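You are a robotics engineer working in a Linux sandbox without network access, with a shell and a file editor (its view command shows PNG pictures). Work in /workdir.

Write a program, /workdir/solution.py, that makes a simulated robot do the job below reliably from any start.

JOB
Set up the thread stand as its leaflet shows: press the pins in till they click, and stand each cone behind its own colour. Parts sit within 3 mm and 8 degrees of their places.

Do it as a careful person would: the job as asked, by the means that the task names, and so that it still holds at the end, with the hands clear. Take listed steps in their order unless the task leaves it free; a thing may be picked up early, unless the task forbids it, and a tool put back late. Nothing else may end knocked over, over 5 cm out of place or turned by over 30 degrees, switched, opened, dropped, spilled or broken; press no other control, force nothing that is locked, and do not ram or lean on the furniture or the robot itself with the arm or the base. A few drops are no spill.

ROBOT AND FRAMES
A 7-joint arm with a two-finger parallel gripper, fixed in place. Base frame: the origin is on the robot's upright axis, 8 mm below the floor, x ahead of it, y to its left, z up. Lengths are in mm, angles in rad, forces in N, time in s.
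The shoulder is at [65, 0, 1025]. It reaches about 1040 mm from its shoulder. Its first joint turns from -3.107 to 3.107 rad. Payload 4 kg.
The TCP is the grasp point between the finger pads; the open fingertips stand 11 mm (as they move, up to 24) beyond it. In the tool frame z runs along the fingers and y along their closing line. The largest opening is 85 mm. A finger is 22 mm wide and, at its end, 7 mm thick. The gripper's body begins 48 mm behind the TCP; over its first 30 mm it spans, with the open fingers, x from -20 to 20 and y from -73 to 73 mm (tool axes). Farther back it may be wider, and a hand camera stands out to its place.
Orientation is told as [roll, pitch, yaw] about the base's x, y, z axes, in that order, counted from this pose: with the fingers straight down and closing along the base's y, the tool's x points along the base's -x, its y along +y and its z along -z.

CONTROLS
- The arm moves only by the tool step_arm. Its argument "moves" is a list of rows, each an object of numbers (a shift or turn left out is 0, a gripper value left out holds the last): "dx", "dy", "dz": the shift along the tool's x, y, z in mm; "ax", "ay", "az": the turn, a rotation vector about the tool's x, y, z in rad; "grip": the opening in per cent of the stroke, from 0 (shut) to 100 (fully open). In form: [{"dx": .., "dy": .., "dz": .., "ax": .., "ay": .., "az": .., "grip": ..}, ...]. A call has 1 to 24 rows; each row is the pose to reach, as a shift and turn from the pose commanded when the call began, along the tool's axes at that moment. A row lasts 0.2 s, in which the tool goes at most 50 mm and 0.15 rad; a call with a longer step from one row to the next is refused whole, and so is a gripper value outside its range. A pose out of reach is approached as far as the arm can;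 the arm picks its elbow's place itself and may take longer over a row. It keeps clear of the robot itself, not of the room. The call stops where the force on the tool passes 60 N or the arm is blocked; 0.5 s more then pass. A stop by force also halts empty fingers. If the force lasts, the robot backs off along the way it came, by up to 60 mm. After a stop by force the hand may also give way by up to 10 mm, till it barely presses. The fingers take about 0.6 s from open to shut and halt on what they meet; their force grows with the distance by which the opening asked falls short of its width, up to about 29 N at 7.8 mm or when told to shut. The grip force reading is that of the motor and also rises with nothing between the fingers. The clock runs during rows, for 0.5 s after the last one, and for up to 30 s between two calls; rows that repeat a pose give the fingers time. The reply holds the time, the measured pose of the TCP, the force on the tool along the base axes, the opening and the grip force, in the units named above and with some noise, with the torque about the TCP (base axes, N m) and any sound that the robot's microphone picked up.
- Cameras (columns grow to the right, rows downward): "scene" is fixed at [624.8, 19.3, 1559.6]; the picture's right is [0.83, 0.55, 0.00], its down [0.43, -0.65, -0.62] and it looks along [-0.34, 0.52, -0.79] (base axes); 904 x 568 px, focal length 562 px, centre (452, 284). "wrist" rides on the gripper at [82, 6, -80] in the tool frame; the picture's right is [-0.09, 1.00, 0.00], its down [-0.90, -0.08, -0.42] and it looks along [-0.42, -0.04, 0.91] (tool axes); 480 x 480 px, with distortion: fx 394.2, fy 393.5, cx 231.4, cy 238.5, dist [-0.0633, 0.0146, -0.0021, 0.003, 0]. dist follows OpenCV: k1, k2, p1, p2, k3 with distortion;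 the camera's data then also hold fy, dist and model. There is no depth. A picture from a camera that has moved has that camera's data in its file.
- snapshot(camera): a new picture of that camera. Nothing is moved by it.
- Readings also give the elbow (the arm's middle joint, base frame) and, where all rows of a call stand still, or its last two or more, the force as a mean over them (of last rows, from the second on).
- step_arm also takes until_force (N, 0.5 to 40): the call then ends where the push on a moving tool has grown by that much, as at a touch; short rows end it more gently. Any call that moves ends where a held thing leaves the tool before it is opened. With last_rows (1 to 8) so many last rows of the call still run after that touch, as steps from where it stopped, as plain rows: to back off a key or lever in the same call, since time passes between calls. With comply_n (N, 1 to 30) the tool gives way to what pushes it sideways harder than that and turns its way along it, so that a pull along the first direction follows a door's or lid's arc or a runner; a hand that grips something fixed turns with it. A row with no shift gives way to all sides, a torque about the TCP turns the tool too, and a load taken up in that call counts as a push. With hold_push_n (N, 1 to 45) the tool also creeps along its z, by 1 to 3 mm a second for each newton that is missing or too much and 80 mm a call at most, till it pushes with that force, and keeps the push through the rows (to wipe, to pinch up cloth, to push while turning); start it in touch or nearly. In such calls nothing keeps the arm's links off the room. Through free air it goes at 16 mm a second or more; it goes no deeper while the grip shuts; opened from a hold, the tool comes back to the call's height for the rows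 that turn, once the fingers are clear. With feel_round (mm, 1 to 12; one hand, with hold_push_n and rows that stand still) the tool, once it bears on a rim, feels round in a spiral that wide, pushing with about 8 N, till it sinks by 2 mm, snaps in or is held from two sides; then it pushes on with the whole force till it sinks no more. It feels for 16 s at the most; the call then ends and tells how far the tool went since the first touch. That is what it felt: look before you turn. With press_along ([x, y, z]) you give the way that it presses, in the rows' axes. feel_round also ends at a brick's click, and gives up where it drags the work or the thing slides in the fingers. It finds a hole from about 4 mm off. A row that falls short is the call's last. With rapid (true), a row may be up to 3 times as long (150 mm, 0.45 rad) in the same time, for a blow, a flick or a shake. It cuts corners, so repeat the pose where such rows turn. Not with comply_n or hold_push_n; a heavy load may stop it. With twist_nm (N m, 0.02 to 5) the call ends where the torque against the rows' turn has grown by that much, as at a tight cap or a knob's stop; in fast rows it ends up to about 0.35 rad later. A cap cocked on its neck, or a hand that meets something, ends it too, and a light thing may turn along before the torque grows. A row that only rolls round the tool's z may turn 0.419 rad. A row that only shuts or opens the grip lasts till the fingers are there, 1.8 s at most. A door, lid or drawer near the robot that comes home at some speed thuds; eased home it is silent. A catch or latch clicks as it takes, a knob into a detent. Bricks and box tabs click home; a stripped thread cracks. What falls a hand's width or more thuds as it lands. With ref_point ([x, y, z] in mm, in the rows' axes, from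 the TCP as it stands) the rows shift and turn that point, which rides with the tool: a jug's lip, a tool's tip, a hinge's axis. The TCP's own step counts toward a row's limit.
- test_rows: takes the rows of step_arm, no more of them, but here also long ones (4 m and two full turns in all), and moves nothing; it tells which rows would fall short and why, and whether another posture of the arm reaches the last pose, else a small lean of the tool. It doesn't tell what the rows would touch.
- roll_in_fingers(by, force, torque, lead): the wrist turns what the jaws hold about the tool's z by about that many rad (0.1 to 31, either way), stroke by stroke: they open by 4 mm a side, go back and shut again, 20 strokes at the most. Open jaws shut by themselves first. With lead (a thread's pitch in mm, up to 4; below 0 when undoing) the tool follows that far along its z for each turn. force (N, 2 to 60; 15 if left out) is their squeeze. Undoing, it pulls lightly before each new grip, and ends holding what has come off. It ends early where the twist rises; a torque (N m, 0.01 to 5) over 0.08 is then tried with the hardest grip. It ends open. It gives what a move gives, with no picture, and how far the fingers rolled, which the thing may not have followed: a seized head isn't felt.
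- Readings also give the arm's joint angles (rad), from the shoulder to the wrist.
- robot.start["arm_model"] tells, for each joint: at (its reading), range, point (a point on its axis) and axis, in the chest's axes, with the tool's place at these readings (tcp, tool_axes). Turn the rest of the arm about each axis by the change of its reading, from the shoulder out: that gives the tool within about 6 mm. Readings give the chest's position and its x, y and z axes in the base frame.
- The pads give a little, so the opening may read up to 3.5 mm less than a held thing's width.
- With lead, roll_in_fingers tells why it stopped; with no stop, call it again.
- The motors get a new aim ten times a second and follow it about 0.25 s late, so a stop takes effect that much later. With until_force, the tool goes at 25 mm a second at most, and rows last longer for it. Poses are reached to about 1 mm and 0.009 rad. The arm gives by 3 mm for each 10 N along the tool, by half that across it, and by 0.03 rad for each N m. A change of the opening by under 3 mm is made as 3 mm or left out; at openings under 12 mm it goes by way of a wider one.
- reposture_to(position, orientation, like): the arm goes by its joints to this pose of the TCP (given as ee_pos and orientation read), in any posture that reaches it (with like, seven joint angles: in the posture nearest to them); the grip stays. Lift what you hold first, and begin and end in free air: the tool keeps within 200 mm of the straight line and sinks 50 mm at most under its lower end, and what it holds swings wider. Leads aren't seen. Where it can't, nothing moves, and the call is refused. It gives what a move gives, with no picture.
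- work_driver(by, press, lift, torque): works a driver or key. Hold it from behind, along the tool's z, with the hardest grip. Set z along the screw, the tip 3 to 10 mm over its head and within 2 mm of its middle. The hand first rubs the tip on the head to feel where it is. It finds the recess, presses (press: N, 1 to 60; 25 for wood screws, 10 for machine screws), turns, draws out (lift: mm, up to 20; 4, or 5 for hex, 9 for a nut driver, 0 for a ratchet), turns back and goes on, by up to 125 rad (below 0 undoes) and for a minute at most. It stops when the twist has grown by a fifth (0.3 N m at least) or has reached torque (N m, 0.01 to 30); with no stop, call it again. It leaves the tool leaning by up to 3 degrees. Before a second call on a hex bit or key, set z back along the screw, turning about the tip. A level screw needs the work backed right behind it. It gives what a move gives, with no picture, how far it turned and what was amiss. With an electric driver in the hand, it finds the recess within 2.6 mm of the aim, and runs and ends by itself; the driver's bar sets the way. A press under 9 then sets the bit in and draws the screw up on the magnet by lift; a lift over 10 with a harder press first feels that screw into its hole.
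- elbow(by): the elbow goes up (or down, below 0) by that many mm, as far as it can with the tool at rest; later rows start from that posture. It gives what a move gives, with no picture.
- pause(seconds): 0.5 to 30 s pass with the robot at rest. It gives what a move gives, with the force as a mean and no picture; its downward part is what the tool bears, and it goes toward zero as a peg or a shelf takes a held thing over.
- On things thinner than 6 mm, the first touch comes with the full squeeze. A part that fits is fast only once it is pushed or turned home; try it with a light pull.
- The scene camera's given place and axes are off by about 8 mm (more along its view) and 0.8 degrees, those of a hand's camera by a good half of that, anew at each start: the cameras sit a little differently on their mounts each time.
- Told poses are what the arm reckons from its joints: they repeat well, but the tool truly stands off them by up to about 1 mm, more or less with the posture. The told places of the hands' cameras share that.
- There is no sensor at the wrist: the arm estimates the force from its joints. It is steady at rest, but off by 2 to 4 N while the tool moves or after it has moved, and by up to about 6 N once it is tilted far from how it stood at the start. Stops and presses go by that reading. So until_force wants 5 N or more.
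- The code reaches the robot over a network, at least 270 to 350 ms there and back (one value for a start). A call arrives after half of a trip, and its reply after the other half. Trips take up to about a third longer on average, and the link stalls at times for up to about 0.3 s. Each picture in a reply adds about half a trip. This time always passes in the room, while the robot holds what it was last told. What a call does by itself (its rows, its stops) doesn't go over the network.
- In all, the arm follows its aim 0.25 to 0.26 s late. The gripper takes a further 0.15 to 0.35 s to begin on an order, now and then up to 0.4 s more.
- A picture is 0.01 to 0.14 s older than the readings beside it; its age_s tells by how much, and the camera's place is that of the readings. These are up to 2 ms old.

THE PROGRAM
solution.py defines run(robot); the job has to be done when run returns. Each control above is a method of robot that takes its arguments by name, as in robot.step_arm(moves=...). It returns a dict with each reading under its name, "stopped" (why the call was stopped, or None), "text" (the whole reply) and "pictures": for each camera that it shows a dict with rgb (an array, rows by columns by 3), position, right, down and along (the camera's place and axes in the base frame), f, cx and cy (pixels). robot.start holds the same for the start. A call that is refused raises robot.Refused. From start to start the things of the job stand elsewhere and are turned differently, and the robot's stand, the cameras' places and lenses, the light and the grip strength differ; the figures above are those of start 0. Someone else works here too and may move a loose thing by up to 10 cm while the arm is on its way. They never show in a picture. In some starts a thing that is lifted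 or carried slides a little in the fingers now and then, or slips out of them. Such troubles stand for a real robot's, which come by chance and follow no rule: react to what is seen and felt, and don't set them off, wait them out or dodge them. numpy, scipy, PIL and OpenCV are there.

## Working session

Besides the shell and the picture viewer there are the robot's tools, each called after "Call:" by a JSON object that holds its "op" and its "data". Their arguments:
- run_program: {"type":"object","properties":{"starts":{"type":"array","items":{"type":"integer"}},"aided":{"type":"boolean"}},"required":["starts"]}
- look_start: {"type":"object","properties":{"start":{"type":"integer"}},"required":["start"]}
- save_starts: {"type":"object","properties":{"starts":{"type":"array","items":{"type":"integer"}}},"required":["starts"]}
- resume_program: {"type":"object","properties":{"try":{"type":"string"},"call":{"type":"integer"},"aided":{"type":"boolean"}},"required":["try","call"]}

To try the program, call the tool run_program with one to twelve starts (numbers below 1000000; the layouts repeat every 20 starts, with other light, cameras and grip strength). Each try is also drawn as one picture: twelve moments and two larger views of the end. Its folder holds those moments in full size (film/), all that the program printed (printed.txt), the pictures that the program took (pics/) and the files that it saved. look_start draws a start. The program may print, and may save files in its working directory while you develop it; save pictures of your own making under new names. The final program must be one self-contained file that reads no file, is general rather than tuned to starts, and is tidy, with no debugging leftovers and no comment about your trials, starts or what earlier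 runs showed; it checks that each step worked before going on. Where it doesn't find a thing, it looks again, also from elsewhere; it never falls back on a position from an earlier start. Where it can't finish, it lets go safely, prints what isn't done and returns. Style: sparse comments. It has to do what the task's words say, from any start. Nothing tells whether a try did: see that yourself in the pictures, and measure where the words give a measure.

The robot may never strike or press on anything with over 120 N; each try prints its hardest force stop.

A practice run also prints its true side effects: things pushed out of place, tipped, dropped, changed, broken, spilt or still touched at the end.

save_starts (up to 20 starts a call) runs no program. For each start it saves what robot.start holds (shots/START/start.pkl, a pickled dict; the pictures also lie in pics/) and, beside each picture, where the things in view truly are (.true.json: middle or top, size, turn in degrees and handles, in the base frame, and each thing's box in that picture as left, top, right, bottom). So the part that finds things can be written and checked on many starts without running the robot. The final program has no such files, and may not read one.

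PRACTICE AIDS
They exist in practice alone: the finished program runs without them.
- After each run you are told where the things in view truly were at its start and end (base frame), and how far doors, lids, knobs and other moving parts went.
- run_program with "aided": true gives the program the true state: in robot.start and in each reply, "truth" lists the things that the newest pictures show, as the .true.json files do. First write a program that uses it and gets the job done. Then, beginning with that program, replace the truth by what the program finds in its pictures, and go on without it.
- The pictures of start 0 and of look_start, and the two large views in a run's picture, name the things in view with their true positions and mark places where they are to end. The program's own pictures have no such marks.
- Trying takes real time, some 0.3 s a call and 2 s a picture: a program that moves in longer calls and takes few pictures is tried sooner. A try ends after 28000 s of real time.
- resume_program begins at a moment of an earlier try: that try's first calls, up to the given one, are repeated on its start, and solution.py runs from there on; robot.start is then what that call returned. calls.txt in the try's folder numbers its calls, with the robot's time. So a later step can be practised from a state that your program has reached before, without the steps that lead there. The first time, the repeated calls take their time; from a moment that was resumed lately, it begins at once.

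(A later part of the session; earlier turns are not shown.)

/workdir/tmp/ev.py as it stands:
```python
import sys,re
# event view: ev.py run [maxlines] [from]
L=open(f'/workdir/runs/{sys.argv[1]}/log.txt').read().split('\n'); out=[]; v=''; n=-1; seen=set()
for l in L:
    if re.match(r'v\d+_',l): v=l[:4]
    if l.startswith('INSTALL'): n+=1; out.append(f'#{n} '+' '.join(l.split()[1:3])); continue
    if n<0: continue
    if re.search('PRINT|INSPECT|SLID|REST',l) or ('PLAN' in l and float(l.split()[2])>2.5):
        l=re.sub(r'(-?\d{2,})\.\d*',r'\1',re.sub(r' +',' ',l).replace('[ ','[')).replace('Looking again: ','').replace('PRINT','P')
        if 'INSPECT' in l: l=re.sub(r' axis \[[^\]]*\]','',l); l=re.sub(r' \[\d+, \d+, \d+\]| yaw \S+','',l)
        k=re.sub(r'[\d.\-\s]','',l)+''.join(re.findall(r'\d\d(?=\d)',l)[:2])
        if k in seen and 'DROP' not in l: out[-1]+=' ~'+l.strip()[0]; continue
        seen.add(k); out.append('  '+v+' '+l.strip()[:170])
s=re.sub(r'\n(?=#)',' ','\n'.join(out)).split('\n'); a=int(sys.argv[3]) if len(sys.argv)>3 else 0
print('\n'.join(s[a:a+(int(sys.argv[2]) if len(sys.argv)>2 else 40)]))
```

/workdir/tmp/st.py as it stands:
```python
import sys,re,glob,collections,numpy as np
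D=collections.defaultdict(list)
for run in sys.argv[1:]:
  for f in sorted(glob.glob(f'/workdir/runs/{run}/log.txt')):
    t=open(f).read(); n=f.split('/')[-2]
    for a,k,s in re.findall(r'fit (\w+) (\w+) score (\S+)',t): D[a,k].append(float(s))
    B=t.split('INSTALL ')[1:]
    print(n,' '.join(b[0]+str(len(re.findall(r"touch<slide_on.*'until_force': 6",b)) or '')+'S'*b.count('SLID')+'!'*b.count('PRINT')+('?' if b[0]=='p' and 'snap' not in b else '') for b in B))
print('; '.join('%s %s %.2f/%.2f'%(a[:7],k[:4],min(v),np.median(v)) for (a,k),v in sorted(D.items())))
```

Call:
{"op": "run_program", "data": {"starts": [14,139,1001,144,102,145,137,148,142,149], "aided": true}}

```text
start 14: the program ran to its end; ended at 552 s after 236 calls; force stops 0; side effects: none; picture: runs/022_start14/film.png
truly, at the start (base frame, mm): cone holder middle [457.0, 565.0, 759.0], turned 56.0 degrees; pink thread cone middle [54.0, 746.0, 804.0], turned -67.0 degrees; cone holder middle [299.0, 380.0, 766.0], turned -16.0 degrees; teal thread cone middle [100.0, 591.0, 804.0], turned 9.0 degrees; cone holder middle [577.0, 266.0, 766.0], turned 70.0 degrees; orange thread cone middle [161.0, 697.0, 804.0], turned 43.0 degrees; cone holder middle [435.0, 204.0, 763.0], turned -77.0 degrees; purple thread cone middle [5.0, 687.0, 804.0], turned 145.0 degrees; square mast middle [601.0, 328.0, 839.0], turned 152.0 degrees; guide bar middle [493.0, 232.0, 765.0], turned -75.0 degrees; cone pin middle [465.0, 469.0, 790.0], turned -44.0 degrees; cone pin middle [500.0, 441.0, 790.0], turned -27.0 degrees; cone pin middle [535.0, 413.0, 790.0], turned -162.0 degrees; cone pin middle [570.0, 385.0, 790.0], turned 146.0 degrees; thread stand base middle [274.0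, 515.0, 774.0], turned -39.0 degrees; thread stand project board middle [274.0, 514.0, 763.0], turned -39.0 degrees
truly, at the end (base frame, mm): pink thread cone middle [194.0, 564.0, 821.0], turned -38.0 degrees; teal thread cone middle [243.0, 526.0, 821.0], turned 9.0 degrees; orange thread cone middle [290.0, 487.0, 821.0], turned 104.0 degrees; purple thread cone middle [339.0, 449.0, 821.0], turned 143.0 degrees; square mast middle [297.0, 544.0, 856.0], turned 141.0 degrees; guide bar middle [297.0, 544.0, 941.0], turned -39.0 degrees; cone pin middle [339.0, 448.0, 796.0], turned 145.0 degrees; thread stand base middle [274.0, 515.0, 774.0], turned -39.0 degrees; thread stand project board middle [274.0, 514.0, 763.0], turned -39.0 degrees; thread stand leaflet middle [506.0, 790.0, 878.0], turned -31.0 degrees
The thread stand is set up.

start 139: the program ran to its end; ended at 553 s after 236 calls; force stops 0; side effects: none; picture: runs/022_start139/film.png
truly, at the start (base frame, mm): cone holder middle [677.0, 7.0, 767.0], turned 109.0 degrees; pink thread cone middle [622.0, 556.0, 806.0], turned 57.0 degrees; cone holder middle [665.0, 258.0, 767.0], turned -98.0 degrees; teal thread cone middle [532.0, 475.0, 806.0], turned 43.0 degrees; cone holder middle [457.0, -156.0, 767.0], turned -143.0 degrees; orange thread cone middle [616.0, 478.0, 806.0], turned -39.0 degrees; cone holder middle [680.0, -62.0, 767.0], turned -49.0 degrees; purple thread cone middle [527.0, 595.0, 806.0], turned -104.0 degrees; square mast middle [636.0, -125.0, 843.0], turned 91.0 degrees; guide bar middle [486.0, 5.0, 766.0], turned -165.0 degrees; cone pin middle [633.0, 73.0, 792.0], turned 41.0 degrees; cone pin middle [633.0, 27.0, 792.0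], turned -78.0 degrees; cone pin middle [634.0, -19.0, 792.0], turned 0.0 degrees; cone pin middle [635.0, -66.0, 792.0], turned -162.0 degrees; thread stand base middle [544.0, 255.0, 775.0], turned -89.0 degrees; thread stand project board middle [543.0, 255.0, 764.0], turned -89.0 degrees
truly, at the end (base frame, mm): pink thread cone middle [531.0, 352.0, 823.0], turned 98.0 degrees; teal thread cone middle [533.0, 288.0, 823.0], turned 42.0 degrees; orange thread cone middle [533.0, 224.0, 823.0], turned -10.0 degrees; purple thread cone middle [533.0, 161.0, 823.0], turned -88.0 degrees; square mast middle [582.0, 256.0, 860.0], turned 91.0 degrees; guide bar middle [582.0, 257.0, 947.0], turned -89.0 degrees; cone pin middle [533.0, 160.0, 797.0], turned -162.0 degrees; thread stand base middle [544.0, 255.0, 775.0], turned -89.0 degrees; thread stand project board middle [543.0, 255.0, 764.0], turned -89.0 degrees; thread stand leaflet middle [823.0, 309.0, 878.0], turned -90.0 degrees
The thread stand is set up.

start 1001: the program ran to its end; ended at 876 s after 368 calls; force stops 0; side effects: none; picture: runs/022_start1001/film.png
truly, at the start (base frame, mm): cone holder middle [418.0, 557.0, 760.0], turned 44.0 degrees; pink thread cone middle [153.0, 740.0, 806.0], turned 163.0 degrees; cone holder middle [440.0, 485.0, 767.0], turned 132.0 degrees; teal thread cone middle [151.0, 551.0, 806.0], turned 37.0 degrees; cone holder middle [636.0, 327.0, 764.0], turned -2.0 degrees; orange thread cone middle [231.0, 650.0, 806.0], turned -70.0 degrees; cone holder middle [493.0, 101.0, 767.0], turned -104.0 degrees; purple thread cone middle [68.0, 670.0, 806.0], turned -99.0 degrees; square mast middle [650.0, 226.0, 842.0],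 turned -43.0 degrees; guide bar middle [589.0, 222.0, 766.0], turned -40.0 degrees; cone pin middle [513.0, 367.0, 791.0], turned -26.0 degrees; cone pin middle [545.0, 334.0, 791.0], turned 137.0 degrees; cone pin middle [577.0, 301.0, 791.0], turned -142.0 degrees; cone pin middle [609.0, 268.0, 791.0], turned 10.0 degrees; thread stand base middle [325.0, 438.0, 775.0], turned -46.0 degrees; thread stand project board middle [325.0, 438.0, 763.0], turned -46.0 degrees
truly, at the end (base frame, mm): pink thread cone middle [244.0, 497.0, 823.0], turned -147.0 degrees; cone holder middle [379.0, 363.0, 784.0], turned 148.0 degrees; teal thread cone middle [290.0, 452.0, 823.0], turned 44.0 degrees; orange thread cone middle [335.0, 407.0, 823.0], turned -22.0 degrees; purple thread cone middle [379.0, 363.0, 823.0], turned -97.0 degrees; square mast middle [346.0, 465.0, 859.0], turned -45.0 degrees; guide bar middle [347.0, 465.0, 946.0], turned -45.0 degrees; cone pin middle [334.0, 407.0, 797.0], turned -144.0 degrees; cone pin middle [378.0, 363.0, 797.0], turned 11.0 degrees; thread stand base middle [320.0, 438.0, 775.0], turned -45.0 degrees; thread stand project board middle [325.0, 438.0, 763.0], turned -46.0 degrees; thread stand leaflet middle [616.0, 598.0, 878.0], turned -54.0 degrees
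The thread stand is set up.

start 144: the program ran to its end; ended at 544 s after 235 calls; force stops 0; side effects: none; picture: runs/022_start144/film.png
truly, at the start (base frame, mm): cone holder middle [232.0, 425.0, 752.0], turned 153.0 degrees; pink thread cone middle [139.0, 826.0, 797.0], turned 174.0 degrees; cone holder middle [481.0, 428.0, 759.0], turned 76.0 degrees; teal thread cone middle [159.0, 665.0, 797.0], turned -142.0 degrees; cone holder middle [611.0, 268.0, 755.0], turned 8.0 degrees; orange thread cone middle [230.0, 739.0, 797.0], turned 177.0 degrees; cone holder middle [472.0, 203.0, 756.0], turned 153.0 degrees; purple thread cone middle [78.0, 767.0, 797.0], turned -33.0 degrees; square mast middle [621.0, 336.0, 832.0], turned 135.0 degrees; guide bar middle [471.0, 292.0, 758.0], turned -29.0 degrees; cone pin middle [498.0, 495.0, 783.0], turned -21.0 degrees; cone pin middle [530.0, 463.0, 783.0], turned 115.0 degrees; cone pin middle [562.0, 432.0, 783.0], turned -35.0 degrees; cone pin middle [593.0, 400.0, 783.0], turned -29.0 degrees; thread stand base middle [313.0, 561.0, 767.0], turned -45.0 degrees; thread stand project board middle [313.0, 561.0, 756.0], turned -45.0 degrees
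truly, at the end (base frame, mm): pink thread cone middle [240.0, 620.0, 814.0], turned 94.0 degrees; teal thread cone middle [283.0, 576.0, 814.0], turned -142.0 degrees; orange thread cone middle [327.0, 532.0, 814.0], turned -153.0 degrees; purple thread cone middle [370.0, 488.0, 814.0], turned -19.0 degrees; square mast middle [339.0, 588.0, 849.0], turned 135.0 degrees; guide bar middle [340.0, 588.0, 934.0], turned -45.0 degrees; cone pin middle [371.0, 488.0, 789.0], turned 114.0 degrees; cone pin middle [327.0, 532.0, 789.0], turned -36.0 degrees; thread stand base middle [313.0, 561.0, 767.0], turned -45.0 degrees; thread stand project board middle [313.0, 561.0, 756.0], turned -45.0 degrees; thread stand leaflet middle [566.0, 799.0, 871.0], turned -58.0 degrees
The thread stand is set up.

start 102: the program ran to its end; ended at 1852 s after 587 calls; force stops 0; side effects: none; picture: runs/022_start102/film.png
truly, at the start (base frame, mm): cone holder middle [584.0, 214.0, 761.0], turned -6.0 degrees; pink thread cone middle [152.0, 842.0, 807.0], turned -175.0 degrees; cone holder middle [490.0, 534.0, 761.0], turned -162.0 degrees; teal thread cone middle [112.0, 688.0, 807.0], turned 150.0 degrees; cone holder middle [398.0, 196.0, 769.0], turned 33.0 degrees; orange thread cone middle [232.0, 770.0, 807.0], turned -5.0 degrees; cone holder middle [522.0, 330.0, 769.0], turned -79.0 degrees; purple thread cone middle [73.0, 780.0, 807.0], turned 43.0 degrees; square mast middle [587.0, 324.0, 844.0], turned 124.0 degrees; guide bar middle [396.0, 269.0, 767.0], turned -53.0 degrees; cone pin middle [468.0, 456.0, 793.0], turned -88.0 degrees; cone pin middle [497.0, 419.0, 793.0], turned -150.0 degrees; cone pin middle [526.0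, 383.0, 793.0], turned -127.0 degrees; cone pin middle [554.0, 347.0, 793.0], turned 93.0 degrees; thread stand base middle [287.0, 546.0, 776.0], turned -52.0 degrees; thread stand project board middle [287.0, 546.0, 765.0], turned -52.0 degrees
truly, at the end (base frame, mm): pink thread cone middle [152.0, 842.0, 807.0], turned -173.0 degrees; cone holder middle [219.0, 615.0, 786.0], turned 171.0 degrees; teal thread cone middle [259.0, 565.0, 825.0], turned 151.0 degrees; orange thread cone middle [297.0, 514.0, 825.0], turned 40.0 degrees; purple thread cone middle [337.0, 465.0, 825.0], turned 45.0 degrees; square mast middle [587.0, 324.0, 844.0], turned 124.0 degrees; guide bar middle [396.0, 269.0, 767.0], turned -53.0 degrees; cone pin middle [219.0, 615.0, 799.0], turned -86.0 degrees
Stopped: too many tries. Not in place: 1 x cone, 1 x mast, 1 x bar.

start 145: the program ran to its end; ended at 1747 s after 542 calls; force stops 0; side effects: cones pink cone was dropped, not set down; picture: runs/022_start145/film.png
truly, at the start (base frame, mm): cone holder middle [135.0, 491.0, 768.0], turned 7.0 degrees; pink thread cone middle [47.0, 778.0, 806.0], turned -140.0 degrees; cone holder middle [473.0, 511.0, 768.0], turned 24.0 degrees; teal thread cone middle [75.0, 599.0, 806.0], turned 54.0 degrees; cone holder middle [467.0, 283.0, 768.0], turned -12.0 degrees; orange thread cone middle [161.0, 697.0, 806.0], turned 103.0 degrees; cone holder middle [538.0, 255.0, 768.0], turned -170.0 degrees; purple thread cone middle [-6.0, 684.0, 806.0], turned 141.0 degrees; square mast middle [593.0, 317.0, 842.0], turned 127.0 degrees; guide bar middle [440.0, 207.0, 766.0], turned -64.0 degrees; cone pin middle [459.0, 466.0, 792.0], turned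 -66.0 degrees; cone pin middle [494.0, 437.0, 792.0], turned -113.0 degrees; cone pin middle [529.0, 407.0, 792.0], turned -146.0 degrees; cone pin middle [564.0, 378.0, 792.0], turned -79.0 degrees
truly, at the end (base frame, mm): pink thread cone middle [49.0, 776.0, 806.0], turned -140.0 degrees; cone holder middle [186.0, 570.0, 785.0], turned 70.0 degrees; teal thread cone middle [234.0, 530.0, 823.0], turned 54.0 degrees; orange thread cone middle [282.0, 489.0, 823.0], turned 103.0 degrees; purple thread cone middle [330.0, 450.0, 823.0], turned -169.0 degrees; square mast middle [593.0, 317.0, 842.0], turned 127.0 degrees; guide bar middle [440.0, 207.0, 766.0], turned -64.0 degrees; cone pin middle [186.0, 570.0, 797.0], turned -80.0 degrees
Stopped: too many tries. Not in place: 1 x cone, 1 x mast, 1 x bar.

start 137: the program ran to its end; ended at 673 s after 281 calls; force stops 0; side effects: none; picture: runs/022_start137/film.png
truly, at the start (base frame, mm): cone holder middle [367.0, 634.0, 763.0], turned -111.0 degrees; pink thread cone middle [141.0, 751.0, 807.0], turned 110.0 degrees; cone holder middle [407.0, 329.0, 770.0], turned 178.0 degrees; teal thread cone middle [127.0, 612.0, 807.0], turned 106.0 degrees; cone holder middle [531.0, 298.0, 770.0], turned 85.0 degrees; orange thread cone middle [205.0, 666.0, 807.0], turned -73.0 degrees; cone holder middle [596.0, 176.0, 763.0], turned 88.0 degrees; purple thread cone middle [41.0, 676.0, 807.0], turned 103.0 degrees; square mast middle [596.0, 297.0, 842.0], turned 125.0 degrees; guide bar middle [402.0, 233.0, 768.0], turned -42.0 degrees; cone pin middle [479.0, 410.0, 793.0], turned -63.0 degrees; cone pin middle [509.0, 377.0, 793.0], turned 77.0 degrees; cone pin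 middle [539.0, 345.0, 793.0], turned -10.0 degrees; cone pin middle [569.0, 312.0, 793.0], turned 117.0 degrees; thread stand base middle [298.0, 483.0, 777.0], turned -47.0 degrees; thread stand project board middle [298.0, 482.0, 766.0], turned -47.0 degrees
truly, at the end (base frame, mm): pink thread cone middle [225.0, 542.0, 824.0], turned 149.0 degrees; teal thread cone middle [269.0, 496.0, 824.0], turned 111.0 degrees; orange thread cone middle [310.0, 452.0, 824.0], turned -28.0 degrees; purple thread cone middle [352.0, 407.0, 824.0], turned 104.0 degrees; square mast middle [324.0, 507.0, 859.0], turned 133.0 degrees; guide bar middle [324.0, 507.0, 943.0], turned -47.0 degrees; cone pin middle [310.0, 452.0, 800.0], turned -10.0 degrees; cone pin middle [352.0, 407.0, 802.0], turned 116.0 degrees; thread stand base middle [298.0, 482.0, 777.0], turned -47.0 degrees; thread stand project board middle [298.0, 482.0, 766.0], turned -47.0 degrees; thread stand leaflet middle [568.0, 656.0, 881.0], turned -38.0 degrees
The thread stand is set up.

start 148: the program ran to its end; ended at 540 s after 240 calls; force stops 0; side effects: none; picture: runs/022_start148/film.png
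truly, at the start (base frame, mm): cone holder middle [522.0, 551.0, 748.0], turned -79.0 degrees; pink thread cone middle [204.0, 791.0, 796.0], turned 50.0 degrees; cone holder middle [464.0, 519.0, 756.0], turned -128.0 degrees; teal thread cone middle [194.0, 637.0, 796.0], turned -158.0 degrees; cone holder middle [591.0, 166.0, 756.0], turned 81.0 degrees; orange thread cone middle [297.0, 703.0, 796.0], turned 108.0 degrees; cone holder middle [558.0, 274.0, 756.0], turned 13.0 degrees; purple thread cone middle [142.0, 737.0, 796.0], turned -89.0 degrees; square mast middle [670.0, 239.0, 833.0], turned 131.0 degrees; guide bar middle [464.0, 164.0, 754.0], turned -102.0 degrees; cone pin middle [565.0, 398.0, 781.0], turned -20.0 degrees; cone pin middle [595.0, 361.0, 781.0], turned -86.0 degrees; cone pin middle [626.0, 325.0, 781.0], turned -22.0 degrees; cone pin middle [656.0, 288.0, 781.0], turned -125.0 degrees; thread stand base middle [375.0, 486.0, 764.0], turned -50.0 degrees; thread stand project board middle [375.0, 486.0, 752.0], turned -50.0 degrees
truly, at the end (base frame, mm): pink thread cone middle [303.0, 554.0, 813.0], turned -41.0 degrees; teal thread cone middle [346.0, 504.0, 813.0], turned -158.0 degrees; orange thread cone middle [387.0, 454.0, 813.0], turned 152.0 degrees; purple thread cone middle [428.0, 402.0, 813.0], turned -91.0 degrees; square mast middle [406.0, 512.0, 851.0], turned 130.0 degrees; guide bar middle [405.0, 512.0, 941.0], turned -50.0 degrees; cone pin middle [386.0, 454.0, 787.0], turned -24.0 degrees; cone pin middle [429.0, 403.0, 787.0], turned -126.0 degrees; thread stand base middle [375.0, 486.0, 764.0], turned -50.0 degrees; thread stand project board middle [375.0, 486.0, 752.0], turned -50.0 degrees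; thread stand leaflet middle [697.0, 638.0, 866.0], turned -49.0 degrees
The thread stand is set up.

start 142: the program ran to its end; ended at 563 s after 240 calls; force stops 0; side effects: none; picture: runs/022_start142/film.png
truly, at the start (base frame, mm): cone holder middle [584.0, 214.0, 761.0], turned -6.0 degrees; pink thread cone middle [152.0, 842.0, 807.0], turned -175.0 degrees; cone holder middle [490.0, 534.0, 761.0], turned -162.0 degrees; teal thread cone middle [112.0, 688.0, 807.0], turned 150.0 degrees; cone holder middle [398.0, 196.0, 769.0], turned 33.0 degrees; orange thread cone middle [232.0, 770.0, 807.0], turned -5.0 degrees; cone holder middle [522.0, 330.0, 769.0], turned -79.0 degrees; purple thread cone middle [73.0, 780.0, 807.0], turned 43.0 degrees; square mast middle [587.0, 324.0, 844.0], turned 124.0 degrees; guide bar middle [396.0, 269.0, 767.0], turned -53.0 degrees; cone pin middle [468.0, 456.0, 793.0], turned -88.0 degrees; cone pin middle [497.0, 419.0, 793.0], turned -150.0 degrees; cone pin middle [526.0, 383.0, 793.0], turned -127.0 degrees; cone pin middle [554.0, 347.0, 793.0], turned 93.0 degrees; thread stand base middle [287.0, 546.0, 776.0], turned -52.0 degrees; thread stand project board middle [287.0, 546.0, 765.0], turned -52.0 degrees
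truly, at the end (base frame, mm): pink thread cone middle [218.0, 615.0, 825.0], turned 65.0 degrees; teal thread cone middle [258.0, 565.0, 825.0], turned 149.0 degrees; orange thread cone middle [297.0, 515.0, 825.0], turned 40.0 degrees; cone holder middle [337.0, 464.0, 786.0], turned -124.0 degrees; purple thread cone middle [336.0, 464.0, 825.0], turned 43.0 degrees; square mast middle [317.0, 570.0, 861.0], turned 128.0 degrees; guide bar middle [317.0, 571.0, 949.0], turned -52.0 degrees; cone pin middle [337.0, 464.0, 799.0], turned 93.0 degrees; thread stand base middle [287.0, 547.0, 776.0], turned -52.0 degrees; thread stand project board middle [287.0, 546.0, 765.0], turned -52.0 degrees; thread stand leaflet middle [557.0, 735.0, 879.0], turned -52.0 degrees
The thread stand is set up.

start 149: the program ran to its end; ended at 812 s after 326 calls; force stops 0; side effects: none; picture: runs/022_start149/film.png
truly, at the start (base frame, mm): cone holder middle [288.0, 485.0, 768.0], turned -19.0 degrees; pink thread cone middle [237.0, 814.0, 806.0], turned -133.0 degrees; cone holder middle [442.0, 270.0, 768.0], turned -157.0 degrees; teal thread cone middle [220.0, 628.0, 806.0], turned 37.0 degrees; cone holder middle [573.0, 289.0, 768.0], turned -99.0 degrees; orange thread cone middle [298.0, 710.0, 806.0], turned 154.0 degrees; cone holder middle [701.0, 245.0, 768.0], turned 148.0 degrees; purple thread cone middle [157.0, 741.0, 806.0], turned 15.0 degrees; square mast middle [715.0, 291.0, 842.0], turned 131.0 degrees; guide bar middle [514.0, 263.0, 766.0], turned 116.0 degrees; cone pin middle [586.0, 438.0, 792.0], turned -83.0 degrees; cone pin middle [616.0, 404.0, 792.0], turned -19.0 degrees; cone pin middle [646.0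, 369.0, 792.0], turned 75.0 degrees; cone pin middle [676.0, 335.0, 792.0], turned -175.0 degrees
truly, at the end (base frame, mm): pink thread cone middle [331.0, 581.0, 823.0], turned 139.0 degrees; teal thread cone middle [372.0, 534.0, 823.0], turned 40.0 degrees; orange thread cone middle [413.0, 487.0, 823.0], turned 168.0 degrees; purple thread cone middle [455.0, 439.0, 823.0], turned 14.0 degrees; square mast middle [431.0, 544.0, 859.0], turned 131.0 degrees; guide bar middle [431.0, 543.0, 946.0], turned 131.0 degrees; cone pin middle [455.0, 439.0, 797.0], turned 169.0 degrees; thread stand base middle [402.0, 519.0, 775.0], turned -49.0 degrees; thread stand project board middle [402.0, 519.0, 764.0], turned -49.0 degrees; thread stand leaflet middle [630.0, 726.0, 878.0], turned -66.0 degrees
The thread stand is set up.
```

```bash
cd /workdir && python tmp/st.py '022_*' && for s in 102 145 1001 137 149; do echo == $s; python tmp/ev.py 022_start$s 25; done
```

```text
022_start1001 p!? p!? p!? p!? p p pS p h1 h2S h1 h1 c1 c1 c1 c1 m1 b1!
022_start102 p!? p p p p h1S h1 h1 h1 c1 c6SS c1 c!!!!!!!!!
022_start137 p p p p h1S h1 h1 h1 c1 c1 c1 c1 m1 b! m b1!
022_start139 p p p p h1 h1 h1 h1 c1 c1 c1 c1 m1 b1!
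022_start14 p p p p h1 h1 h1 h1 c1 c1 c1 c1 m1 b1!
022_start142 p p p p h1 h1 h1 h1 c1 c1 c1 c1 m1S b1!
022_start144 p p p p h1 h1 h1 h1S c1 c1 c1 c1 m1 b1!
022_start145 p p p p h1 h1 h1 h1 c1 c1 c! c1 c!!!!!!!!!
022_start148 pS p p p h1 h1 h2 h1 c1 c1 c1 c1 m1 b1S!
022_start149 p p pS p h1 h1 h! h1 h1 c! c1S c1 c1 c1S m1S b! b1!
check_h bar 0.18/0.35; check_h cone 0.07/0.22; check_h hold 0.11/0.26; check_h mast 0.13/0.38; check_h pin 0.18/0.31; check_l bar 0.38/0.64; check_l cone 0.11/0.53; check_l hold 0.35/0.51; check_l mast 0.46/0.53; check_l pin 0.32/0.52; check_p plat 0.48/0.72; check_s bar 0.42/0.55; check_s cone 0.47/0.61; check_s hold 0.40/0.53; check_s mast 0.00/0.58; find_pl plat 0.13/0.39; line_up mast 0.21/0.47; line_up pin 0.30/0.46; press_h pin 0.00/0.42
== 102
#0 pin 0
  v013 P the pin slipped out of the fingers.
  v023 INSPECT pin [468 456 792] s0.48 tilt 0 => pin [468 457 792] s0.39 tilt 0 IN tilt 0 truth-mine [0.71 -1.44 0.28] #1 pin 0 #2 pin 1 #3 pin 2 #4 pin 3 #5 holder 0
  v033 HOLD SLID [-2.4 0. 29] -> [-3.04 0.2 35 ] axis [0.14 -0. -0.99] -> [0.13 0. -0.99] [220, 615, 893] tilt 1 yaw 171 truth-mine [1.13 0.51 0.98] #6 holder 1 #7 holder 2 #8 holder 3 #9 cone 1 #10 cone 2
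  v050 HOLD SLID [-33 0. 75] -> [-38 -0.73 79] axis [0.48 -0. -0.88] -> [0.51 0.02 -0.86] [297, 514, 931] tilt 2 yaw 42 truth-mine [-1.04 0.02 0.62] ~H #11 cone 3 #12 cone 0
  v061 P the cone slipped out of the fingers.
  v082 P a cone is missing. ~P ~P ~P ~P ~P ~P
  v208 P Stopped: too many tries. Not in place: 1 x cone, 1 x mast, 1 x bar.
== 145
#0 pin 0 #1 pin 1 #2 pin 2 #3 pin 3 #4 holder 0 #5 holder 1 #6 holder 2 #7 holder 3 #8 cone 1 #9 cone 2 #10 cone 3
  v039 P the cone slipped out of the fingers.
  v049 INSPECT cone [-1.33 688 804] s0.66 tilt 1 => cone [-1.21 688 804] s0.62 tilt 1 IN [-1.0, 688, 806] tilt 0 truth-mine [0.21 -0.37 1.21] #11 cone 3 #12 cone 0 ~P
  v074 P a cone is missing. ~P ~P ~P ~P ~P ~P
  v200 P Stopped: too many tries. Not in place: 1 x cone, 1 x mast, 1 x bar.
== 1001
#0 pin 0
  v014 P the pin did not find its hole. #1 pin 0 ~P #2 pin 0
  v035 P the pin does not click home. #3 pin 0
  v043 P the pin is not in its hole.
  v053 INSPECT pin [242 495 800 ] s0.62 tilt 3 => pin [242 495 801] s0.57 tilt 3 IN tilt 3 truth-mine [0.88 -0.92 0.82] #4 pin 0 #5 pin 1 #6 pin 2
  v058 HOLD SLID [-0.79 -0. 67] -> [0.59 0.08 69 ] axis [0.02 0. -1. ] -> [-0. 0. -1.] [336, 406, 852] tilt 1 yaw -143 truth-mine [1.41 -0.92 0.84] #7 pin 3 #8 holder 0 #9 holder 1
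  v065 HOLD SLID [-6.38 0. 29] -> [-8.14 -0.04 33] axis [0.44 0. -0.9 ] -> [0.43 0. -0.9 ] [307, 463, 896] tilt 0 yaw 90 truth-mine [0.28 0.02 3.31] #10 holder 2 #11 holder 3 #12 cone 1 #13 cone 2 #14 cone 3 #15 cone 0 #16 mast 0 #17 bar 0
  v088 PLAN cost 3.47 w 17/25 toolz [-0.11 0.08 -0.99] uv [353 40 12] None
  v093 P The thread stand is set up.
== 137
#0 pin 0 #1 pin 1 #2 pin 2 #3 pin 3 #4 holder 0
  v022 HOLD SLID [0.18 -0. 29] -> [-0.98 -0.04 34] axis [0. 0. -1.] -> [0.01 0. -1. ] [226, 541, 895] tilt 0 yaw 74 truth-mine [-1.21 0.47 1.06] #5 holder 1 #6 holder 2 #7 holder 3 #8 cone 1 #9 cone 2 #10 cone 3 #11 cone 0 #12 mast 0 #13 bar 0
  v048 PLAN cost 8.98 w 13/28 toolz [-0.31 -0.13 -0.94] uv [273 -101 13] None
  v050 P the mast has left its place.
  v061 INSPECT bar [52 663 767] s0.61 tilt 0 => bar [52 663 767] s0.56 tilt 3 IN tilt 0 truth-mine [0.16 0.12 0.02] #14 mast 0 #15 bar 0
  v070 P The thread stand is set up.
== 149
#0 pin 0 #1 pin 1 #2 pin 2
  v018 HOLD SLID [-14 0. 65 ] -> [-14 -0.37 68] axis [0.26 0. -0.97] -> [0.25 0. -0.97] [414, 486, 854] tilt 0 yaw 75 truth-mine [1.75 1.16 1.5 ] #3 pin 3 #4 holder 0 #5 holder 1 #6 holder 2
  v027 P the holder slipped out of the fingers.
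  v037 INSPECT holder [552 383 767] s0.76 tilt 0 => holder [552 384 768] s0.56 tilt 0 IN tilt 0 truth-mine [1.03 0.82 -0.97] #7 holder 2 #8 holder 3 #9 cone 1
  v044 P the cone is not where it was.
  v054 INSPECT cone [208 696 805] s0.65 tilt 1 => cone [209 696 806] s0.62 tilt 1 IN tilt 0 truth-mine [0.94 1.21 -0.08] #10 cone 1
  v056 HOLD SLID [-17 0. 81] -> [-18 -0.23 83] axis [0.26 -0. -0.97] -> [0.27 0. -0.96] [372, 535, 935] tilt 1 yaw 40 truth-mine [0.8 2.21 0.55] #11 cone 2 #12 cone 3 #13 cone 0
  v065 HOLD SLID [-33 0. 74] -> [-34 -0.36 75 ] axis [0.49 -0. -0.87] -> [0.49 0. -0.87] [330, 581, 936] tilt 1 yaw 138 truth-mine [0.49 1.05 2.05] #14 mast 0
  v068 HOLD SLID [-49 -0. 138] -> [-65 -0.07 179] axis [0.37 0. -0.93] -> [0.36 0. -0.93] [445, 527, 892] tilt 0 yaw 131 truth-mine [0.9 2.22 4.09] #15 bar 0
  v070 PLAN cost 3.01 w 17/32 toolz [-0.23 0.44 -0.87] uv [278 -88 12] None
  v071 P the bar slipped out of the fingers.
  v081 INSPECT bar [513 260 766] s0.62 tilt 0 => bar [513 260 765] s0.66 tilt 1 IN tilt 0 truth-mine [0.64 1.11 0.76] #16 bar 0 ~P
  v086 P The thread stand is set up.
```

```bash
cd /workdir && cat tmp/lg.py; python tmp/lg.py 022_start145 10 10 | head -14 | cut -c1-330; echo; python tmp/lg.py 022_start145 12 12 | head -16| cut -c1-330; echo;  python tmp/lg.py 022_start102 12 12 | head -14| cut -c1-330
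```

```text
import sys,re
# compact log viewer: lg.py run from to
L=open(f'/workdir/runs/{sys.argv[1]}/log.txt').read().split('\n')
a=int(sys.argv[2]) if len(sys.argv)>2 else 0; b=int(sys.argv[3]) if len(sys.argv)>3 else a
n=-1
for l in L:
    if l.startswith('INSTALL'): n+=1
    if a<=n<=b:
        l=re.sub(r' j \[[^\]]*\]','',l)
        l=re.sub(r'np.float64\(([^)]*)\)',r'\1',l).replace('array(','(').replace('follow<','').replace(', ',',')
        l=re.sub(r' +',' ',l).replace('[ ','[')
        l=re.sub(r' o\[[^\]]*\]','',l) if 'travel' not in l else l
        l=re.sub(r"'press_along': \[[^\]]*\]",'',l)
        l=re.sub(r"the push on the tool.*?(\{|$)",r'STOP \1',l)
        print(l[:230])
INSTALL cone 3 cpu 66
 PLAN cost 0.11 w 40.5/55.5 toolz [-0.09 0.24 -0.97] uv [-330.93 -52.08 54.61] None
 travel<pick 15 t400.7 p[-4.6,680.3,894.7] o[-0.012,0.265,-1.267] e[-0.1 -0.46 0.16] F[-0.2,1.5,1.1] w54.7 
v039_check_loose
 fit check_loose cone score 0.56 mid [-6.38 684.13 804.98] dfoot [0.16 0.3 0.15] dtop [0.14 0.16 0.15] tilt 0.6
 go<pick 2 t402.5 p[-5.2,680.6,886.7] e[-0.73 -0.32 0.01] F[-0.6,-0.6,0.5] w54.7 
 touch<pick<install 15 {'until_force': 8} t406.3 p[-5.2,680.5,834.8] e[-0.2 -0.25 0.11] F[-0.5,2.4,0.2] w54.7 
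 grip<pick<install 3 t408.3 p[-5.1,680.5,835.0] e[-0.1 -0.25 0.31] F[-1.1,0.6,0.1] w42.0 
 rise<pick 4 t410.2 p[-4.2,681.4,880.1] e[0.34 0.51 0.41] F[-0.9,0.1,0.4] w42.0 
 travel<line_up 17 t411.6 p[-4.5,680.9,983.2] o[-0.012,0.265,-1.278] e[0. 0. 0.] F[0.1,-0.3,2.0] w23.1 stopped in row 4: the held thing left the tool; the commanded pose is now the measured one 
PRINT Looking again: the cone slipped out of the fingers.
 rise<free_hand 6 t413.7 p[-3.4,681.5,1042.9] e[0.44 0.4 -0.3 ] F[-0.4,-0.5,0.6] w0.0 
 travel<look 12 t417.0 p[30.7,671.8,1059.8] o[-0.003,0.3,-2.274] e[-0.62 0.01 0.24] F[1.1,-0.3,0.2] w0.0 
 grip<look<sweep 3 t419.3 p[30.8,671.9,1059.8] e[-0.34 0.1 0.17] F[1.1,-0.3,0.2] w85.2 

INSTALL cone 0 cpu 106
 PLAN cost 0.42 w 39.1/54.1 toolz [-0.04 0.37 -0.93] uv [-351.75 60.41 54.81] None
 travel<pick 14 t526.7 p[46.9,773.4,894.4] o[0.005,0.386,-1.459] e[-0.66 0.25 0.2 ] F[-1.1,1.3,0.9] w54.7 
v053_check_loose
 fit check_loose cone score 0.53 mid [46.7 778.65 805.12] dfoot [-1.13 0.05 0.09] dtop [-0.4 0.09 0.09] tilt 0.6
 go<pick 2 t528.6 p[47.2,773.8,886.7] e[-0.25 0.51 0.41] F[-0.1,0.6,0.9] w54.7 
 touch<pick<install 15 {'until_force': 8} t532.5 p[47.6,773.4,834.5] e[0.21 0.12 0.21] F[0.1,1.6,2.2] w54.7 
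 grip<pick<install 3 t534.8 p[47.6,773.3,834.3] e[0.21 0.02 0.01] F[0.0,1.6,2.4] w42.0 
 rise<pick 5 t536.6 p[47.1,773.1,879.7] e[-0.34 -0.19 0.41] F[-0.8,1.7,0.1] w42.0 
 travel<line_up 14 t539.0 p[77.7,728.8,995.4] o[0.007,0.368,-1.29] e[0. 0. 0.] F[-1.1,-1.1,1.8] w0.0 stopped in row 7: the held thing left the tool; the commanded pose is now the measured one {'heard': 'thud'}
PRINT Looking again: the cone slipped out of the fingers.
 rise<free_hand 5 t540.8 p[77.1,728.5,1054.5] e[-0.22 -0.19 -0.9 ] F[0.1,0.9,0.7] w0.0 
 travel<look 12 t544.3 p[31.3,671.9,1059.9] o[0.002,0.302,-2.272] e[-0.02 0.11 0.34] F[0.5,0.7,0.2] w0.0 
 grip<look<sweep 3 t546.5 p[31.3,672.0,1059.7] e[-0.02 0.17 0.04] F[0.3,0.6,0.2] w85.2 
v054_sweep
 travel<look 7 t549.4 p[165.8,595.1,1060.0] o[0.002,0.302,-2.272] e[-0.42 -0.17 0.44] F[-1.2,-0.5,0.0] w85.2 

INSTALL cone 0 cpu 103
 PLAN cost 1.12 w 39.5/54.5 toolz [-0.25 0.62 -0.74] uv [-326.71 79.59 55.55] None
 travel<pick 16 t647.0 p[156.7,833.1,894.2] o[0.014,0.735,-1.164] e[1.07 0.3 -0.13] F[0.7,1.6,-0.3] w54.9 
v061_check_loose
 fit check_loose cone score 0.57 mid [152.74 841.99 807.76] dfoot [-0.21 -0.1 0.22] dtop [0.03 0.65 0.22] tilt 0.6
 go<pick 2 t648.9 p[156.5,833.4,886.4] e[0.7 0.05 -0.2 ] F[0.2,0.8,-1.1] w54.9 
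 touch<pick<install 15 {'until_force': 8} t652.7 p[156.9,833.6,835.0] e[0.83 0.13 0.39] F[0.8,0.4,0.1] w54.9 
 grip<pick<install 3 t654.6 p[156.7,833.5,835.3] e[0.63 0.03 0.69] F[0.4,0.5,0.2] w41.6 
 rise<pick 5 t656.5 p[155.6,833.6,879.8] e[-0.23 0.23 0.2 ] F[0.5,1.9,-0.8] w41.6 
 travel<line_up 22 t658.4 p[156.7,833.0,974.7] o[0.003,0.731,-1.18] e[0. 0. 0.] F[0.6,0.7,0.2] w30.4 stopped in row 4: the held thing left the tool; the commanded pose is now the measured one 
PRINT Looking again: the cone slipped out of the fingers.
 rise<free_hand 5 t660.2 p[156.0,832.7,1035.2] e[-0.58 -0.25 0.5 ] F[0.6,-0.3,0.6] w0.0 
 travel<look 15 t664.2 p[89.0,700.3,1053.6] o[-0.201,0.302,-2.478] e[0.5 0.07 0.1 ] F[0.0,0.3,0.5] w0.0 
 grip<look<sweep 3 t666.5 p[88.9,700.2,1053.7] e[0.25 -0.05 0.17] F[0.0,0.5,0.5] w85.3 Traceback (most recent call last):
  File "/workdir/tmp/lg.py", line 15, in <module>
    print(l[:230])
    ~~~~~^^^^^^^^^
BrokenPipeError: [Errno 32] Broken pipe
Traceback (most recent call last):
  File "/workdir/tmp/lg.py", line 15, in <module>
    print(l[:230])
    ~~~~~^^^^^^^^^
BrokenPipeError: [Errno 32] Broken pipe
```

```bash
cd /workdir && ls runs/022_start145 | head -20; grep -n "left the\|slid\|drop" runs/022_start145/calls.txt | head; grep -c . runs/022_start145/calls.txt; sed -n 190,200p runs/022_start145/calls.txt | cut -c1-200
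```

```text
calls.txt
film
film.png
log.txt
pics
printed.txt
solution.py
v000_sight_plate.pkl
v001_measure_plate.pkl
v002_measure_plate.pkl
v003_measure_plate.pkl
v004_measure_plate.pkl
v005_measure_plate.pkl
v006_sweep.pkl
v007_sweep.pkl
v008_sweep.pkl
v009_sweep.pkl
v010_sweep.pkl
v011_sweep.pkl
v012_sweep.pkl
542
190 438.8 s step_arm
191 439.1 s snapshot
192 474.5 s step_arm
193 478.3 s step_arm
194 478.7 s snapshot
195 483.0 s step_arm
196 483.3 s snapshot
197 487.5 s step_arm
198 487.8 s snapshot
199 492.2 s step_arm
200 492.6 s snapshot
```

```bash
cd /workdir && for f in runs/*/log.txt; do grep -B1 "left the tool" $f | grep -v "^--" | sed -E 's/ j \[[^]]*\]//; s/ e\[[^]]*\]//; s/ F\[[^]]*\]//; s/; the commanded pose is now the measured one//; s/the held thing left the tool/LEFT/; s/follow<//' | sed "s|^|$(echo $f | cut -d/ -f2) |" | cut -c1-190; done | head -60; grep -c "slipped" runs/*/log.txt | grep -v ":0"
```

```text
015_start4    pick<install 5  t95.2 p[496.7, 495.0, 856.0] o[0.002, 0.145, -3.142] w9.2  
015_start4    travel<line_up 13  t97.7 p[376.6, 552.7, 904.4] o[0.0, 0.145, 3.14] w0.0 stopped in row 7: LEFT 
015_start7    pick<install 5  t174.1 p[606.9, 354.3, 864.0] o[0.007, 0.14, -2.887] w10.0  
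015_start7    travel<line_up 13  t177.0 p[375.8, 446.6, 911.1] o[0.0, 0.143, -2.889] w0.0 stopped in row 11: LEFT; the commanded pose is now the measured on {'heard': 'thud'}
016_start7    rise<pick 4  t393.0 p[42.7, 743.2, 878.3] o[-0.012, 0.384, -1.34] w43.6  
016_start7    travel<line_up 18  t394.6 p[44.1, 742.3, 994.4] o[-0.009, 0.386, -1.338] w32.8 stopped in row 5: LEFT 
016_start9    grip<pick<install 3  t407.2 p[155.9, 735.5, 836.2] o[-0.009, 0.384, -1.669] w41.3  
016_start9    rise<pick 5  t409.3 p[155.8, 736.1, 883.0] o[-0.009, 0.388, -1.669] w16.7 stopped in row 5: LEFT 
016_start9 PRINT Looking again: the cone slipped out of the fingers.
016_start9    rise<free_hand 5  t410.3 p[155.6, 736.2, 890.4] o[-0.007, 0.384, -1.668] w0.0 stopped in row 2: LEFT 
016_start9 PRINT Looking again: the arm did not get there (stopped in row 2: LEFT).
017_start2    touch<pick<install 15 {'until_force': 8} t403.1 p[184.3, 464.0, 767.3] o[-0.002, -0.382, 0.67] w85.1 stopped in row 15: the force on the tool changed by as much as was asked; t
017_start2    grip<pick<install 3  t406.0 p[183.3, 459.5, 779.9] o[-0.005, -0.382, 0.668] w0.0 stopped in row 1: LEFT 
022_start102    grip<pick<install 3  t92.8 p[468.2, 455.6, 822.7] o[-0.006, 0.0, 2.241] w9.6  
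022_start102    rise<pick 4  t94.5 p[468.1, 455.0, 867.7] o[-0.006, 0.0, 2.241] w0.0 stopped in row 4: LEFT 
022_start102    rise<pick 5  t656.5 p[155.6, 833.6, 879.8] o[0.002, 0.726, -1.178] w41.6  
022_start102    travel<line_up 22  t658.4 p[156.7, 833.0, 974.7] o[0.003, 0.731, -1.18] w30.4 stopped in row 4: LEFT 
022_start145    rise<pick 4  t410.2 p[-4.2, 681.4, 880.1] o[-0.012, 0.265, -1.276] w42.0  
022_start145    travel<line_up 17  t411.6 p[-4.5, 680.9, 983.2] o[-0.012, 0.265, -1.278] w23.1 stopped in row 4: LEFT 
022_start145    rise<pick 5  t536.6 p[47.1, 773.1, 879.7] o[-0.003, 0.386, -1.454] w42.0  
022_start145    travel<line_up 14  t539.0 p[77.7, 728.8, 995.4] o[0.007, 0.368, -1.29] w0.0 stopped in row 7: LEFT {'heard': 'thud'}
022_start149    rise<pick 5  t284.2 p[699.0, 241.0, 828.0] o[-0.001, -0.266, 1.241] w26.6  
022_start149    travel<line_up 21  t287.8 p[501.3, 408.6, 1012.9] o[-0.004, -0.248, 1.787] w0.0 stopped in row 13: LEFT; the commanded pose is now the measured on {'heard': 'thud'}
022_start149    rise<pick 4  t692.3 p[518.2, 256.3, 828.3] o[-0.021, 0.525, -1.119] w17.0  
022_start149    travel<line_up 15  t694.0 p[518.6, 256.0, 945.4] o[-0.016, 0.522, -1.12] w0.0 stopped in row 4: LEFT 
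runs/015_start4/log.txt:1
runs/015_start7/log.txt:1
runs/016_start7/log.txt:1
runs/016_start9/log.txt:1
runs/022_start102/log.txt:2
runs/022_start145/log.txt:2
runs/022_start149/log.txt:2
```

```bash
cd /workdir && grep -H "SLID" runs/01[3-9]*/log.txt runs/02*/log.txt | sed -E 's/runs\///; s/\/log.txt: +HOLD SLID//; s/ +/ /g; s/ \[[0-9., -]+\] tilt.*truth-mine/ tm/' | cut -c1-170 | head -50
```

```text
015_start0 [-7.97 -0. 28.72] -> [-7.19 -0.71 27.38] axis [ 0.5 0. -0.87] -> [ 0.52 -0. -0.86] ('cone holder', [209.0, 596.0, 900.0], 'tilt', 1, 'yaw', 62.0, 'truth-mine',
015_start1 [-5.57 0. 28.01] -> [-5.89 0.03 30.49] axis [ 0.37 -0. -0.93] -> [ 0.35 -0. -0.94] ('cone holder', [288.0, 430.0, 896.0], 'tilt', 1, 'yaw', -30.0, 'truth-mine'
015_start11 [-0.05 -0. 67.14] -> [ 1.18 0.17 68.97] axis [ 0. 0. -1.] -> [-0.02 -0. -1. ] ('cone pin', [232.0, 529.0, 841.0], 'tilt', 0, 'yaw', 136.0, 'truth-mine', array
015_start11 [ 1.8 -0. 28.89] -> [ 0.04 0.21 30.11] axis [-0.14 0. -0.99] -> [-0.13 0. -0.99] ('cone holder', [229.0, 530.0, 884.0], 'tilt', 0, 'yaw', -120.0, 'truth-mine'
015_start11 [ -0.28 -0. 146.11] -> [ 0.24 0.11 148.03] axis [-0. 0. -1.] -> [-0.01 0. -1. ] ('square mast', [316.0, 488.0, 916.0], 'tilt', 0, 'yaw', 138.0, 'truth-mine', 
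015_start13 [ 0.33 0. 146.71] -> [ 0.36 -0.45 148.15] axis [-0. -0. -1.] -> [-0.01 0. -1. ] ('square mast', [292.0, 534.0, 916.0], 'tilt', 0, 'yaw', 137.0, 'truth-mine', 
015_start15 [-2.29 0. 29. ] -> [-2.22 0.03 28.03] axis [ 0.14 -0. -0.99] -> [ 0.19 -0. -0.98] ('cone holder', [197.0, 504.0, 897.0], 'tilt', 0, 'yaw', 30.0, 'truth-mine',
015_start15 [ 0.29 -0. 29.05] -> [-0.12 -0.01 28.95] axis [ 0. 0. -1.] -> [ 0.04 0. -1. ] ('cone holder', [245.0, 466.0, 897.0], 'tilt', 0, 'yaw', -153.0, 'truth-mine', a
015_start3 [-0.03 0. 29.64] -> [-1.25 0.16 29.52] axis [-0. -0. -1.] -> [ 0.03 0. -1. ] ('cone holder', [505.0, 358.0, 900.0], 'tilt', 0, 'yaw', 2.0, 'truth-mine', array(
015_start35 [-0.49 -0. 33.49] -> [ 1.27 -0.04 30.71] axis [ 0. 0. -1.] -> [-0.01 -0. -1. ] ('guide bar', [242.0, 510.0, 997.0], 'tilt', 88, 'yaw', -39.0, 'truth-mine', ar
015_start35 [ 1.27 -0.04 30.71] -> [ 2.34 -0.13 28.78] axis [-0.01 -0. -1. ] -> [-0.02 -0. -1. ] ('guide bar', [243.0, 509.0, 994.0], 'tilt', 90, 'yaw', -39.0, 'truth-min
015_start5 [-2.39 -0. 28.9 ] -> [-3.41 -0.35 29.39] axis [ 0.14 0. -0.99] -> [ 0.17 0. -0.98] ('cone holder', [186.0, 570.0, 897.0], 'tilt', 0, 'yaw', 69.0, 'truth-mine',
016_start7 [-35.41 -0. 149.24] -> [-31.87 -0.47 153.23] axis [ 0.25 0. -0.97] -> [ 0.23 0. -0.97] tm [ -0.4 -0.33 -39.39]
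016_start7 [-31.87 -0.47 153.23] -> [-69.12 -0.19 153.82] axis [ 0.23 0. -0.97] -> [ 0.49 0. -0.87] tm [ 4.39 2.39 -26.1 ]
016_start7 [-58.39 -0. 50.75] -> [-56.93 -0.36 54.66] axis [-0.24 0. -0.97] -> [-0.31 0. -0.95] tm [-4.66 -6.35 -4.48]
016_start9 [-24.65 -0. 77.88] -> [-27.23 0.14 77.77] axis [ 0.37 0. -0.93] -> [ 0.38 -0. -0.93] tm [0.75 0.62 0.48]
017_start6 [-0.07 -0. 66.81] -> [ 0.99 -0.04 50.55] axis [ 0. 0. -1.] -> [-0.04 -0. -1. ] tm [-1.86 1.52 0.91]
018_start10 [-2.2 0. 28.8] -> [-2.24 0.03 30.08] axis [ 0.14 0. -0.99] -> [ 0.17 -0. -0.99] tm [ 0.41 -0.6 -0.85]
018_start2 [ 1.64 0. 29.62] -> [-0.39 0.44 30.19] axis [-0.14 -0. -0.99] -> [-0.1 0. -0.99] tm [-0.21 -0.41 1. ]
018_start2 [53.54 0. 0.72] -> [52.94 0.22 -1.78] axis [-0.97 -0. 0.24] -> [-0.97 0. 0.26] tm [ 0.73 0.78 -0.28]
018_start2 [43.54 0. 47.37] -> [43.84 0.66 46.09] axis [-0.8 -0. -0.6] -> [-0.82 -0. -0.57] tm [ 0.09 1.18 -3.45]
018_start2 [43.84 0.66 46.09] -> [44.97 0.69 44.61] axis [-0.82 -0. -0.57] -> [-0.84 -0.01 -0.54] tm [-0.37 0.29 -4.11]
018_start2 [44.97 0.69 44.61] -> [46.17 0.71 43.25] axis [-0.84 -0.01 -0.54] -> [-0.87 -0.01 -0.5 ] tm [-0.63 0.35 -3.71]
018_start2 [46.17 0.71 43.25] -> [48.09 0.72 41.69] axis [-0.87 -0.01 -0.5 ] -> [-0.89 -0.01 -0.46] tm [-0.69 0.44 -3.48]
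018_start2 [44.06 0. 47.22] -> [42.78 0.53 50. ] axis [-0.8 0. -0.6] -> [-0.78 -0. -0.63] tm [-0.33 0.35 -2.99]
018_start2 [-10.94 0. 33.22] -> [-13.32 0.22 31.88] axis [ 0.51 -0. -0.86] -> [ 0.61 -0. -0.79] tm [ 4.21 3.86 -1.94]
018_start2 [-13.32 0.22 31.88] -> [-16.28 0.47 35.75] axis [ 0.61 -0. -0.79] -> [ 0.6 -0. -0.8] tm [3.78 4.41 2.81]
018_start2 [-8.28 -0. 27.91] -> [-10.35 -0.16 27.12] axis [ 0.5 0. -0.87] -> [ 0.57 0. -0.82] tm [ 4.62 -4.17 -3.57]
018_start5 [ 1.62 -0. 29.25] -> [ 3.51 -0.19 25.49] axis [-0.13 0. -0.99] -> [-0.16 0. -0.99] tm [ 3.19 5.92 -7.7 ]
018_start5 [ 1.63 -0. 29.05] -> [ 4.06 -0.26 25.73] axis [-0.13 0. -0.99] -> [-0.15 0. -0.99] tm [ 3.41 5.43 -6.97]
018_start5 [ 2.11 -0. 29.61] -> [ 3.82 -0.17 25.85] axis [-0.13 0. -0.99] -> [-0.16 0. -0.99] tm [ 3.15 5.7 -7.41]
018_start5 [ 2.4 0. 30.06] -> [ 4.3 -0.21 25.61] axis [-0.14 -0. -0.99] -> [-0.16 0. -0.99] tm [ 3.98 5.02 -7.67]
018_start5 [ 2.26 0. 29.61] -> [ 4.47 -0.21 26.23] axis [-0.13 -0. -0.99] -> [-0.15 0. -0.99] tm [ 3.57 4.58 -7.17]
018_start5 [ 1.68 0. 29.87] -> [ 2.98 -0.21 26.14] axis [-0.12 -0. -0.99] -> [-0.15 0. -0.99] tm [ 3.63 5. -7.83]
022_start1001 [-0.79 -0. 67.48] -> [ 0.59 0.08 69.9 ] axis [ 0.02 0. -1. ] -> [-0. 0. -1.] tm [ 1.41 -0.92 0.84]
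022_start1001 [-6.38 0. 29.13] -> [-8.14 -0.04 33.56] axis [ 0.44 0. -0.9 ] -> [ 0.43 0. -0.9 ] tm [0.28 0.02 3.31]
022_start102 [-2.4 0. 29.12] -> [-3.04 0.2 35.2 ] axis [ 0.14 -0. -0.99] -> [ 0.13 0. -0.99] tm [1.13 0.51 0.98]
022_start102 [-33.53 0. 75.06] -> [-38.73 -0.73 79.45] axis [ 0.48 -0. -0.88] -> [ 0.51 0.02 -0.86] tm [-1.04 0.02 0.62]
022_start102 [-38.73 -0.73 79.45] -> [-46.31 -1.48 85.03] axis [ 0.51 0.02 -0.86] -> [ 0.54 0.02 -0.84] tm [-0.19 0.02 0.29]
022_start137 [ 0.18 -0. 29.42] -> [-0.98 -0.04 34.61] axis [ 0. 0. -1.] -> [ 0.01 0. -1. ] tm [-1.21 0.47 1.06]
022_start142 [-18.87 0. 147.72] -> [-24.72 0.75 187.94] axis [ 0.14 -0. -0.99] -> [ 0.14 -0. -0.99] tm [1.23 0.41 3.69]
022_start144 [-1.7 0. 29.27] -> [-1.83 0.19 31.22] axis [ 0.12 -0. -0.99] -> [ 0.16 -0. -0.99] tm [-0.06 0.12 -0.12]
022_start148 [-0.3 -0. 69.9] -> [ 1.2 0.28 72.01] axis [ 0.01 0. -1. ] -> [-0.01 -0. -1. ] tm [ 0.91 -1.74 2.06]
022_start148 [ 0.1 0. 27.54] -> [-0.43 0.18 29.11] axis [-0.01 -0. -1. ] -> [-0.01 -0. -1. ] tm [-0.11 0.8 1.62]
022_start149 [-14.07 0. 65.8 ] -> [-14.67 -0.37 68.14] axis [ 0.26 0. -0.97] -> [ 0.25 0. -0.97] tm [1.75 1.16 1.5 ]
022_start149 [-17.79 0. 81.02] -> [-18.9 -0.23 83.66] axis [ 0.26 -0. -0.97] -> [ 0.27 0. -0.96] tm [0.8 2.21 0.55]
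022_start149 [-33.14 0. 74.09] -> [-34.64 -0.36 75.6 ] axis [ 0.49 -0. -0.87] -> [ 0.49 0. -0.87] tm [0.49 1.05 2.05]
022_start149 [-49.52 -0. 138.14] -> [-65.84 -0.07 179.76] axis [ 0.37 0. -0.93] -> [ 0.36 0. -0.93] tm [0.9 2.22 4.09]
```

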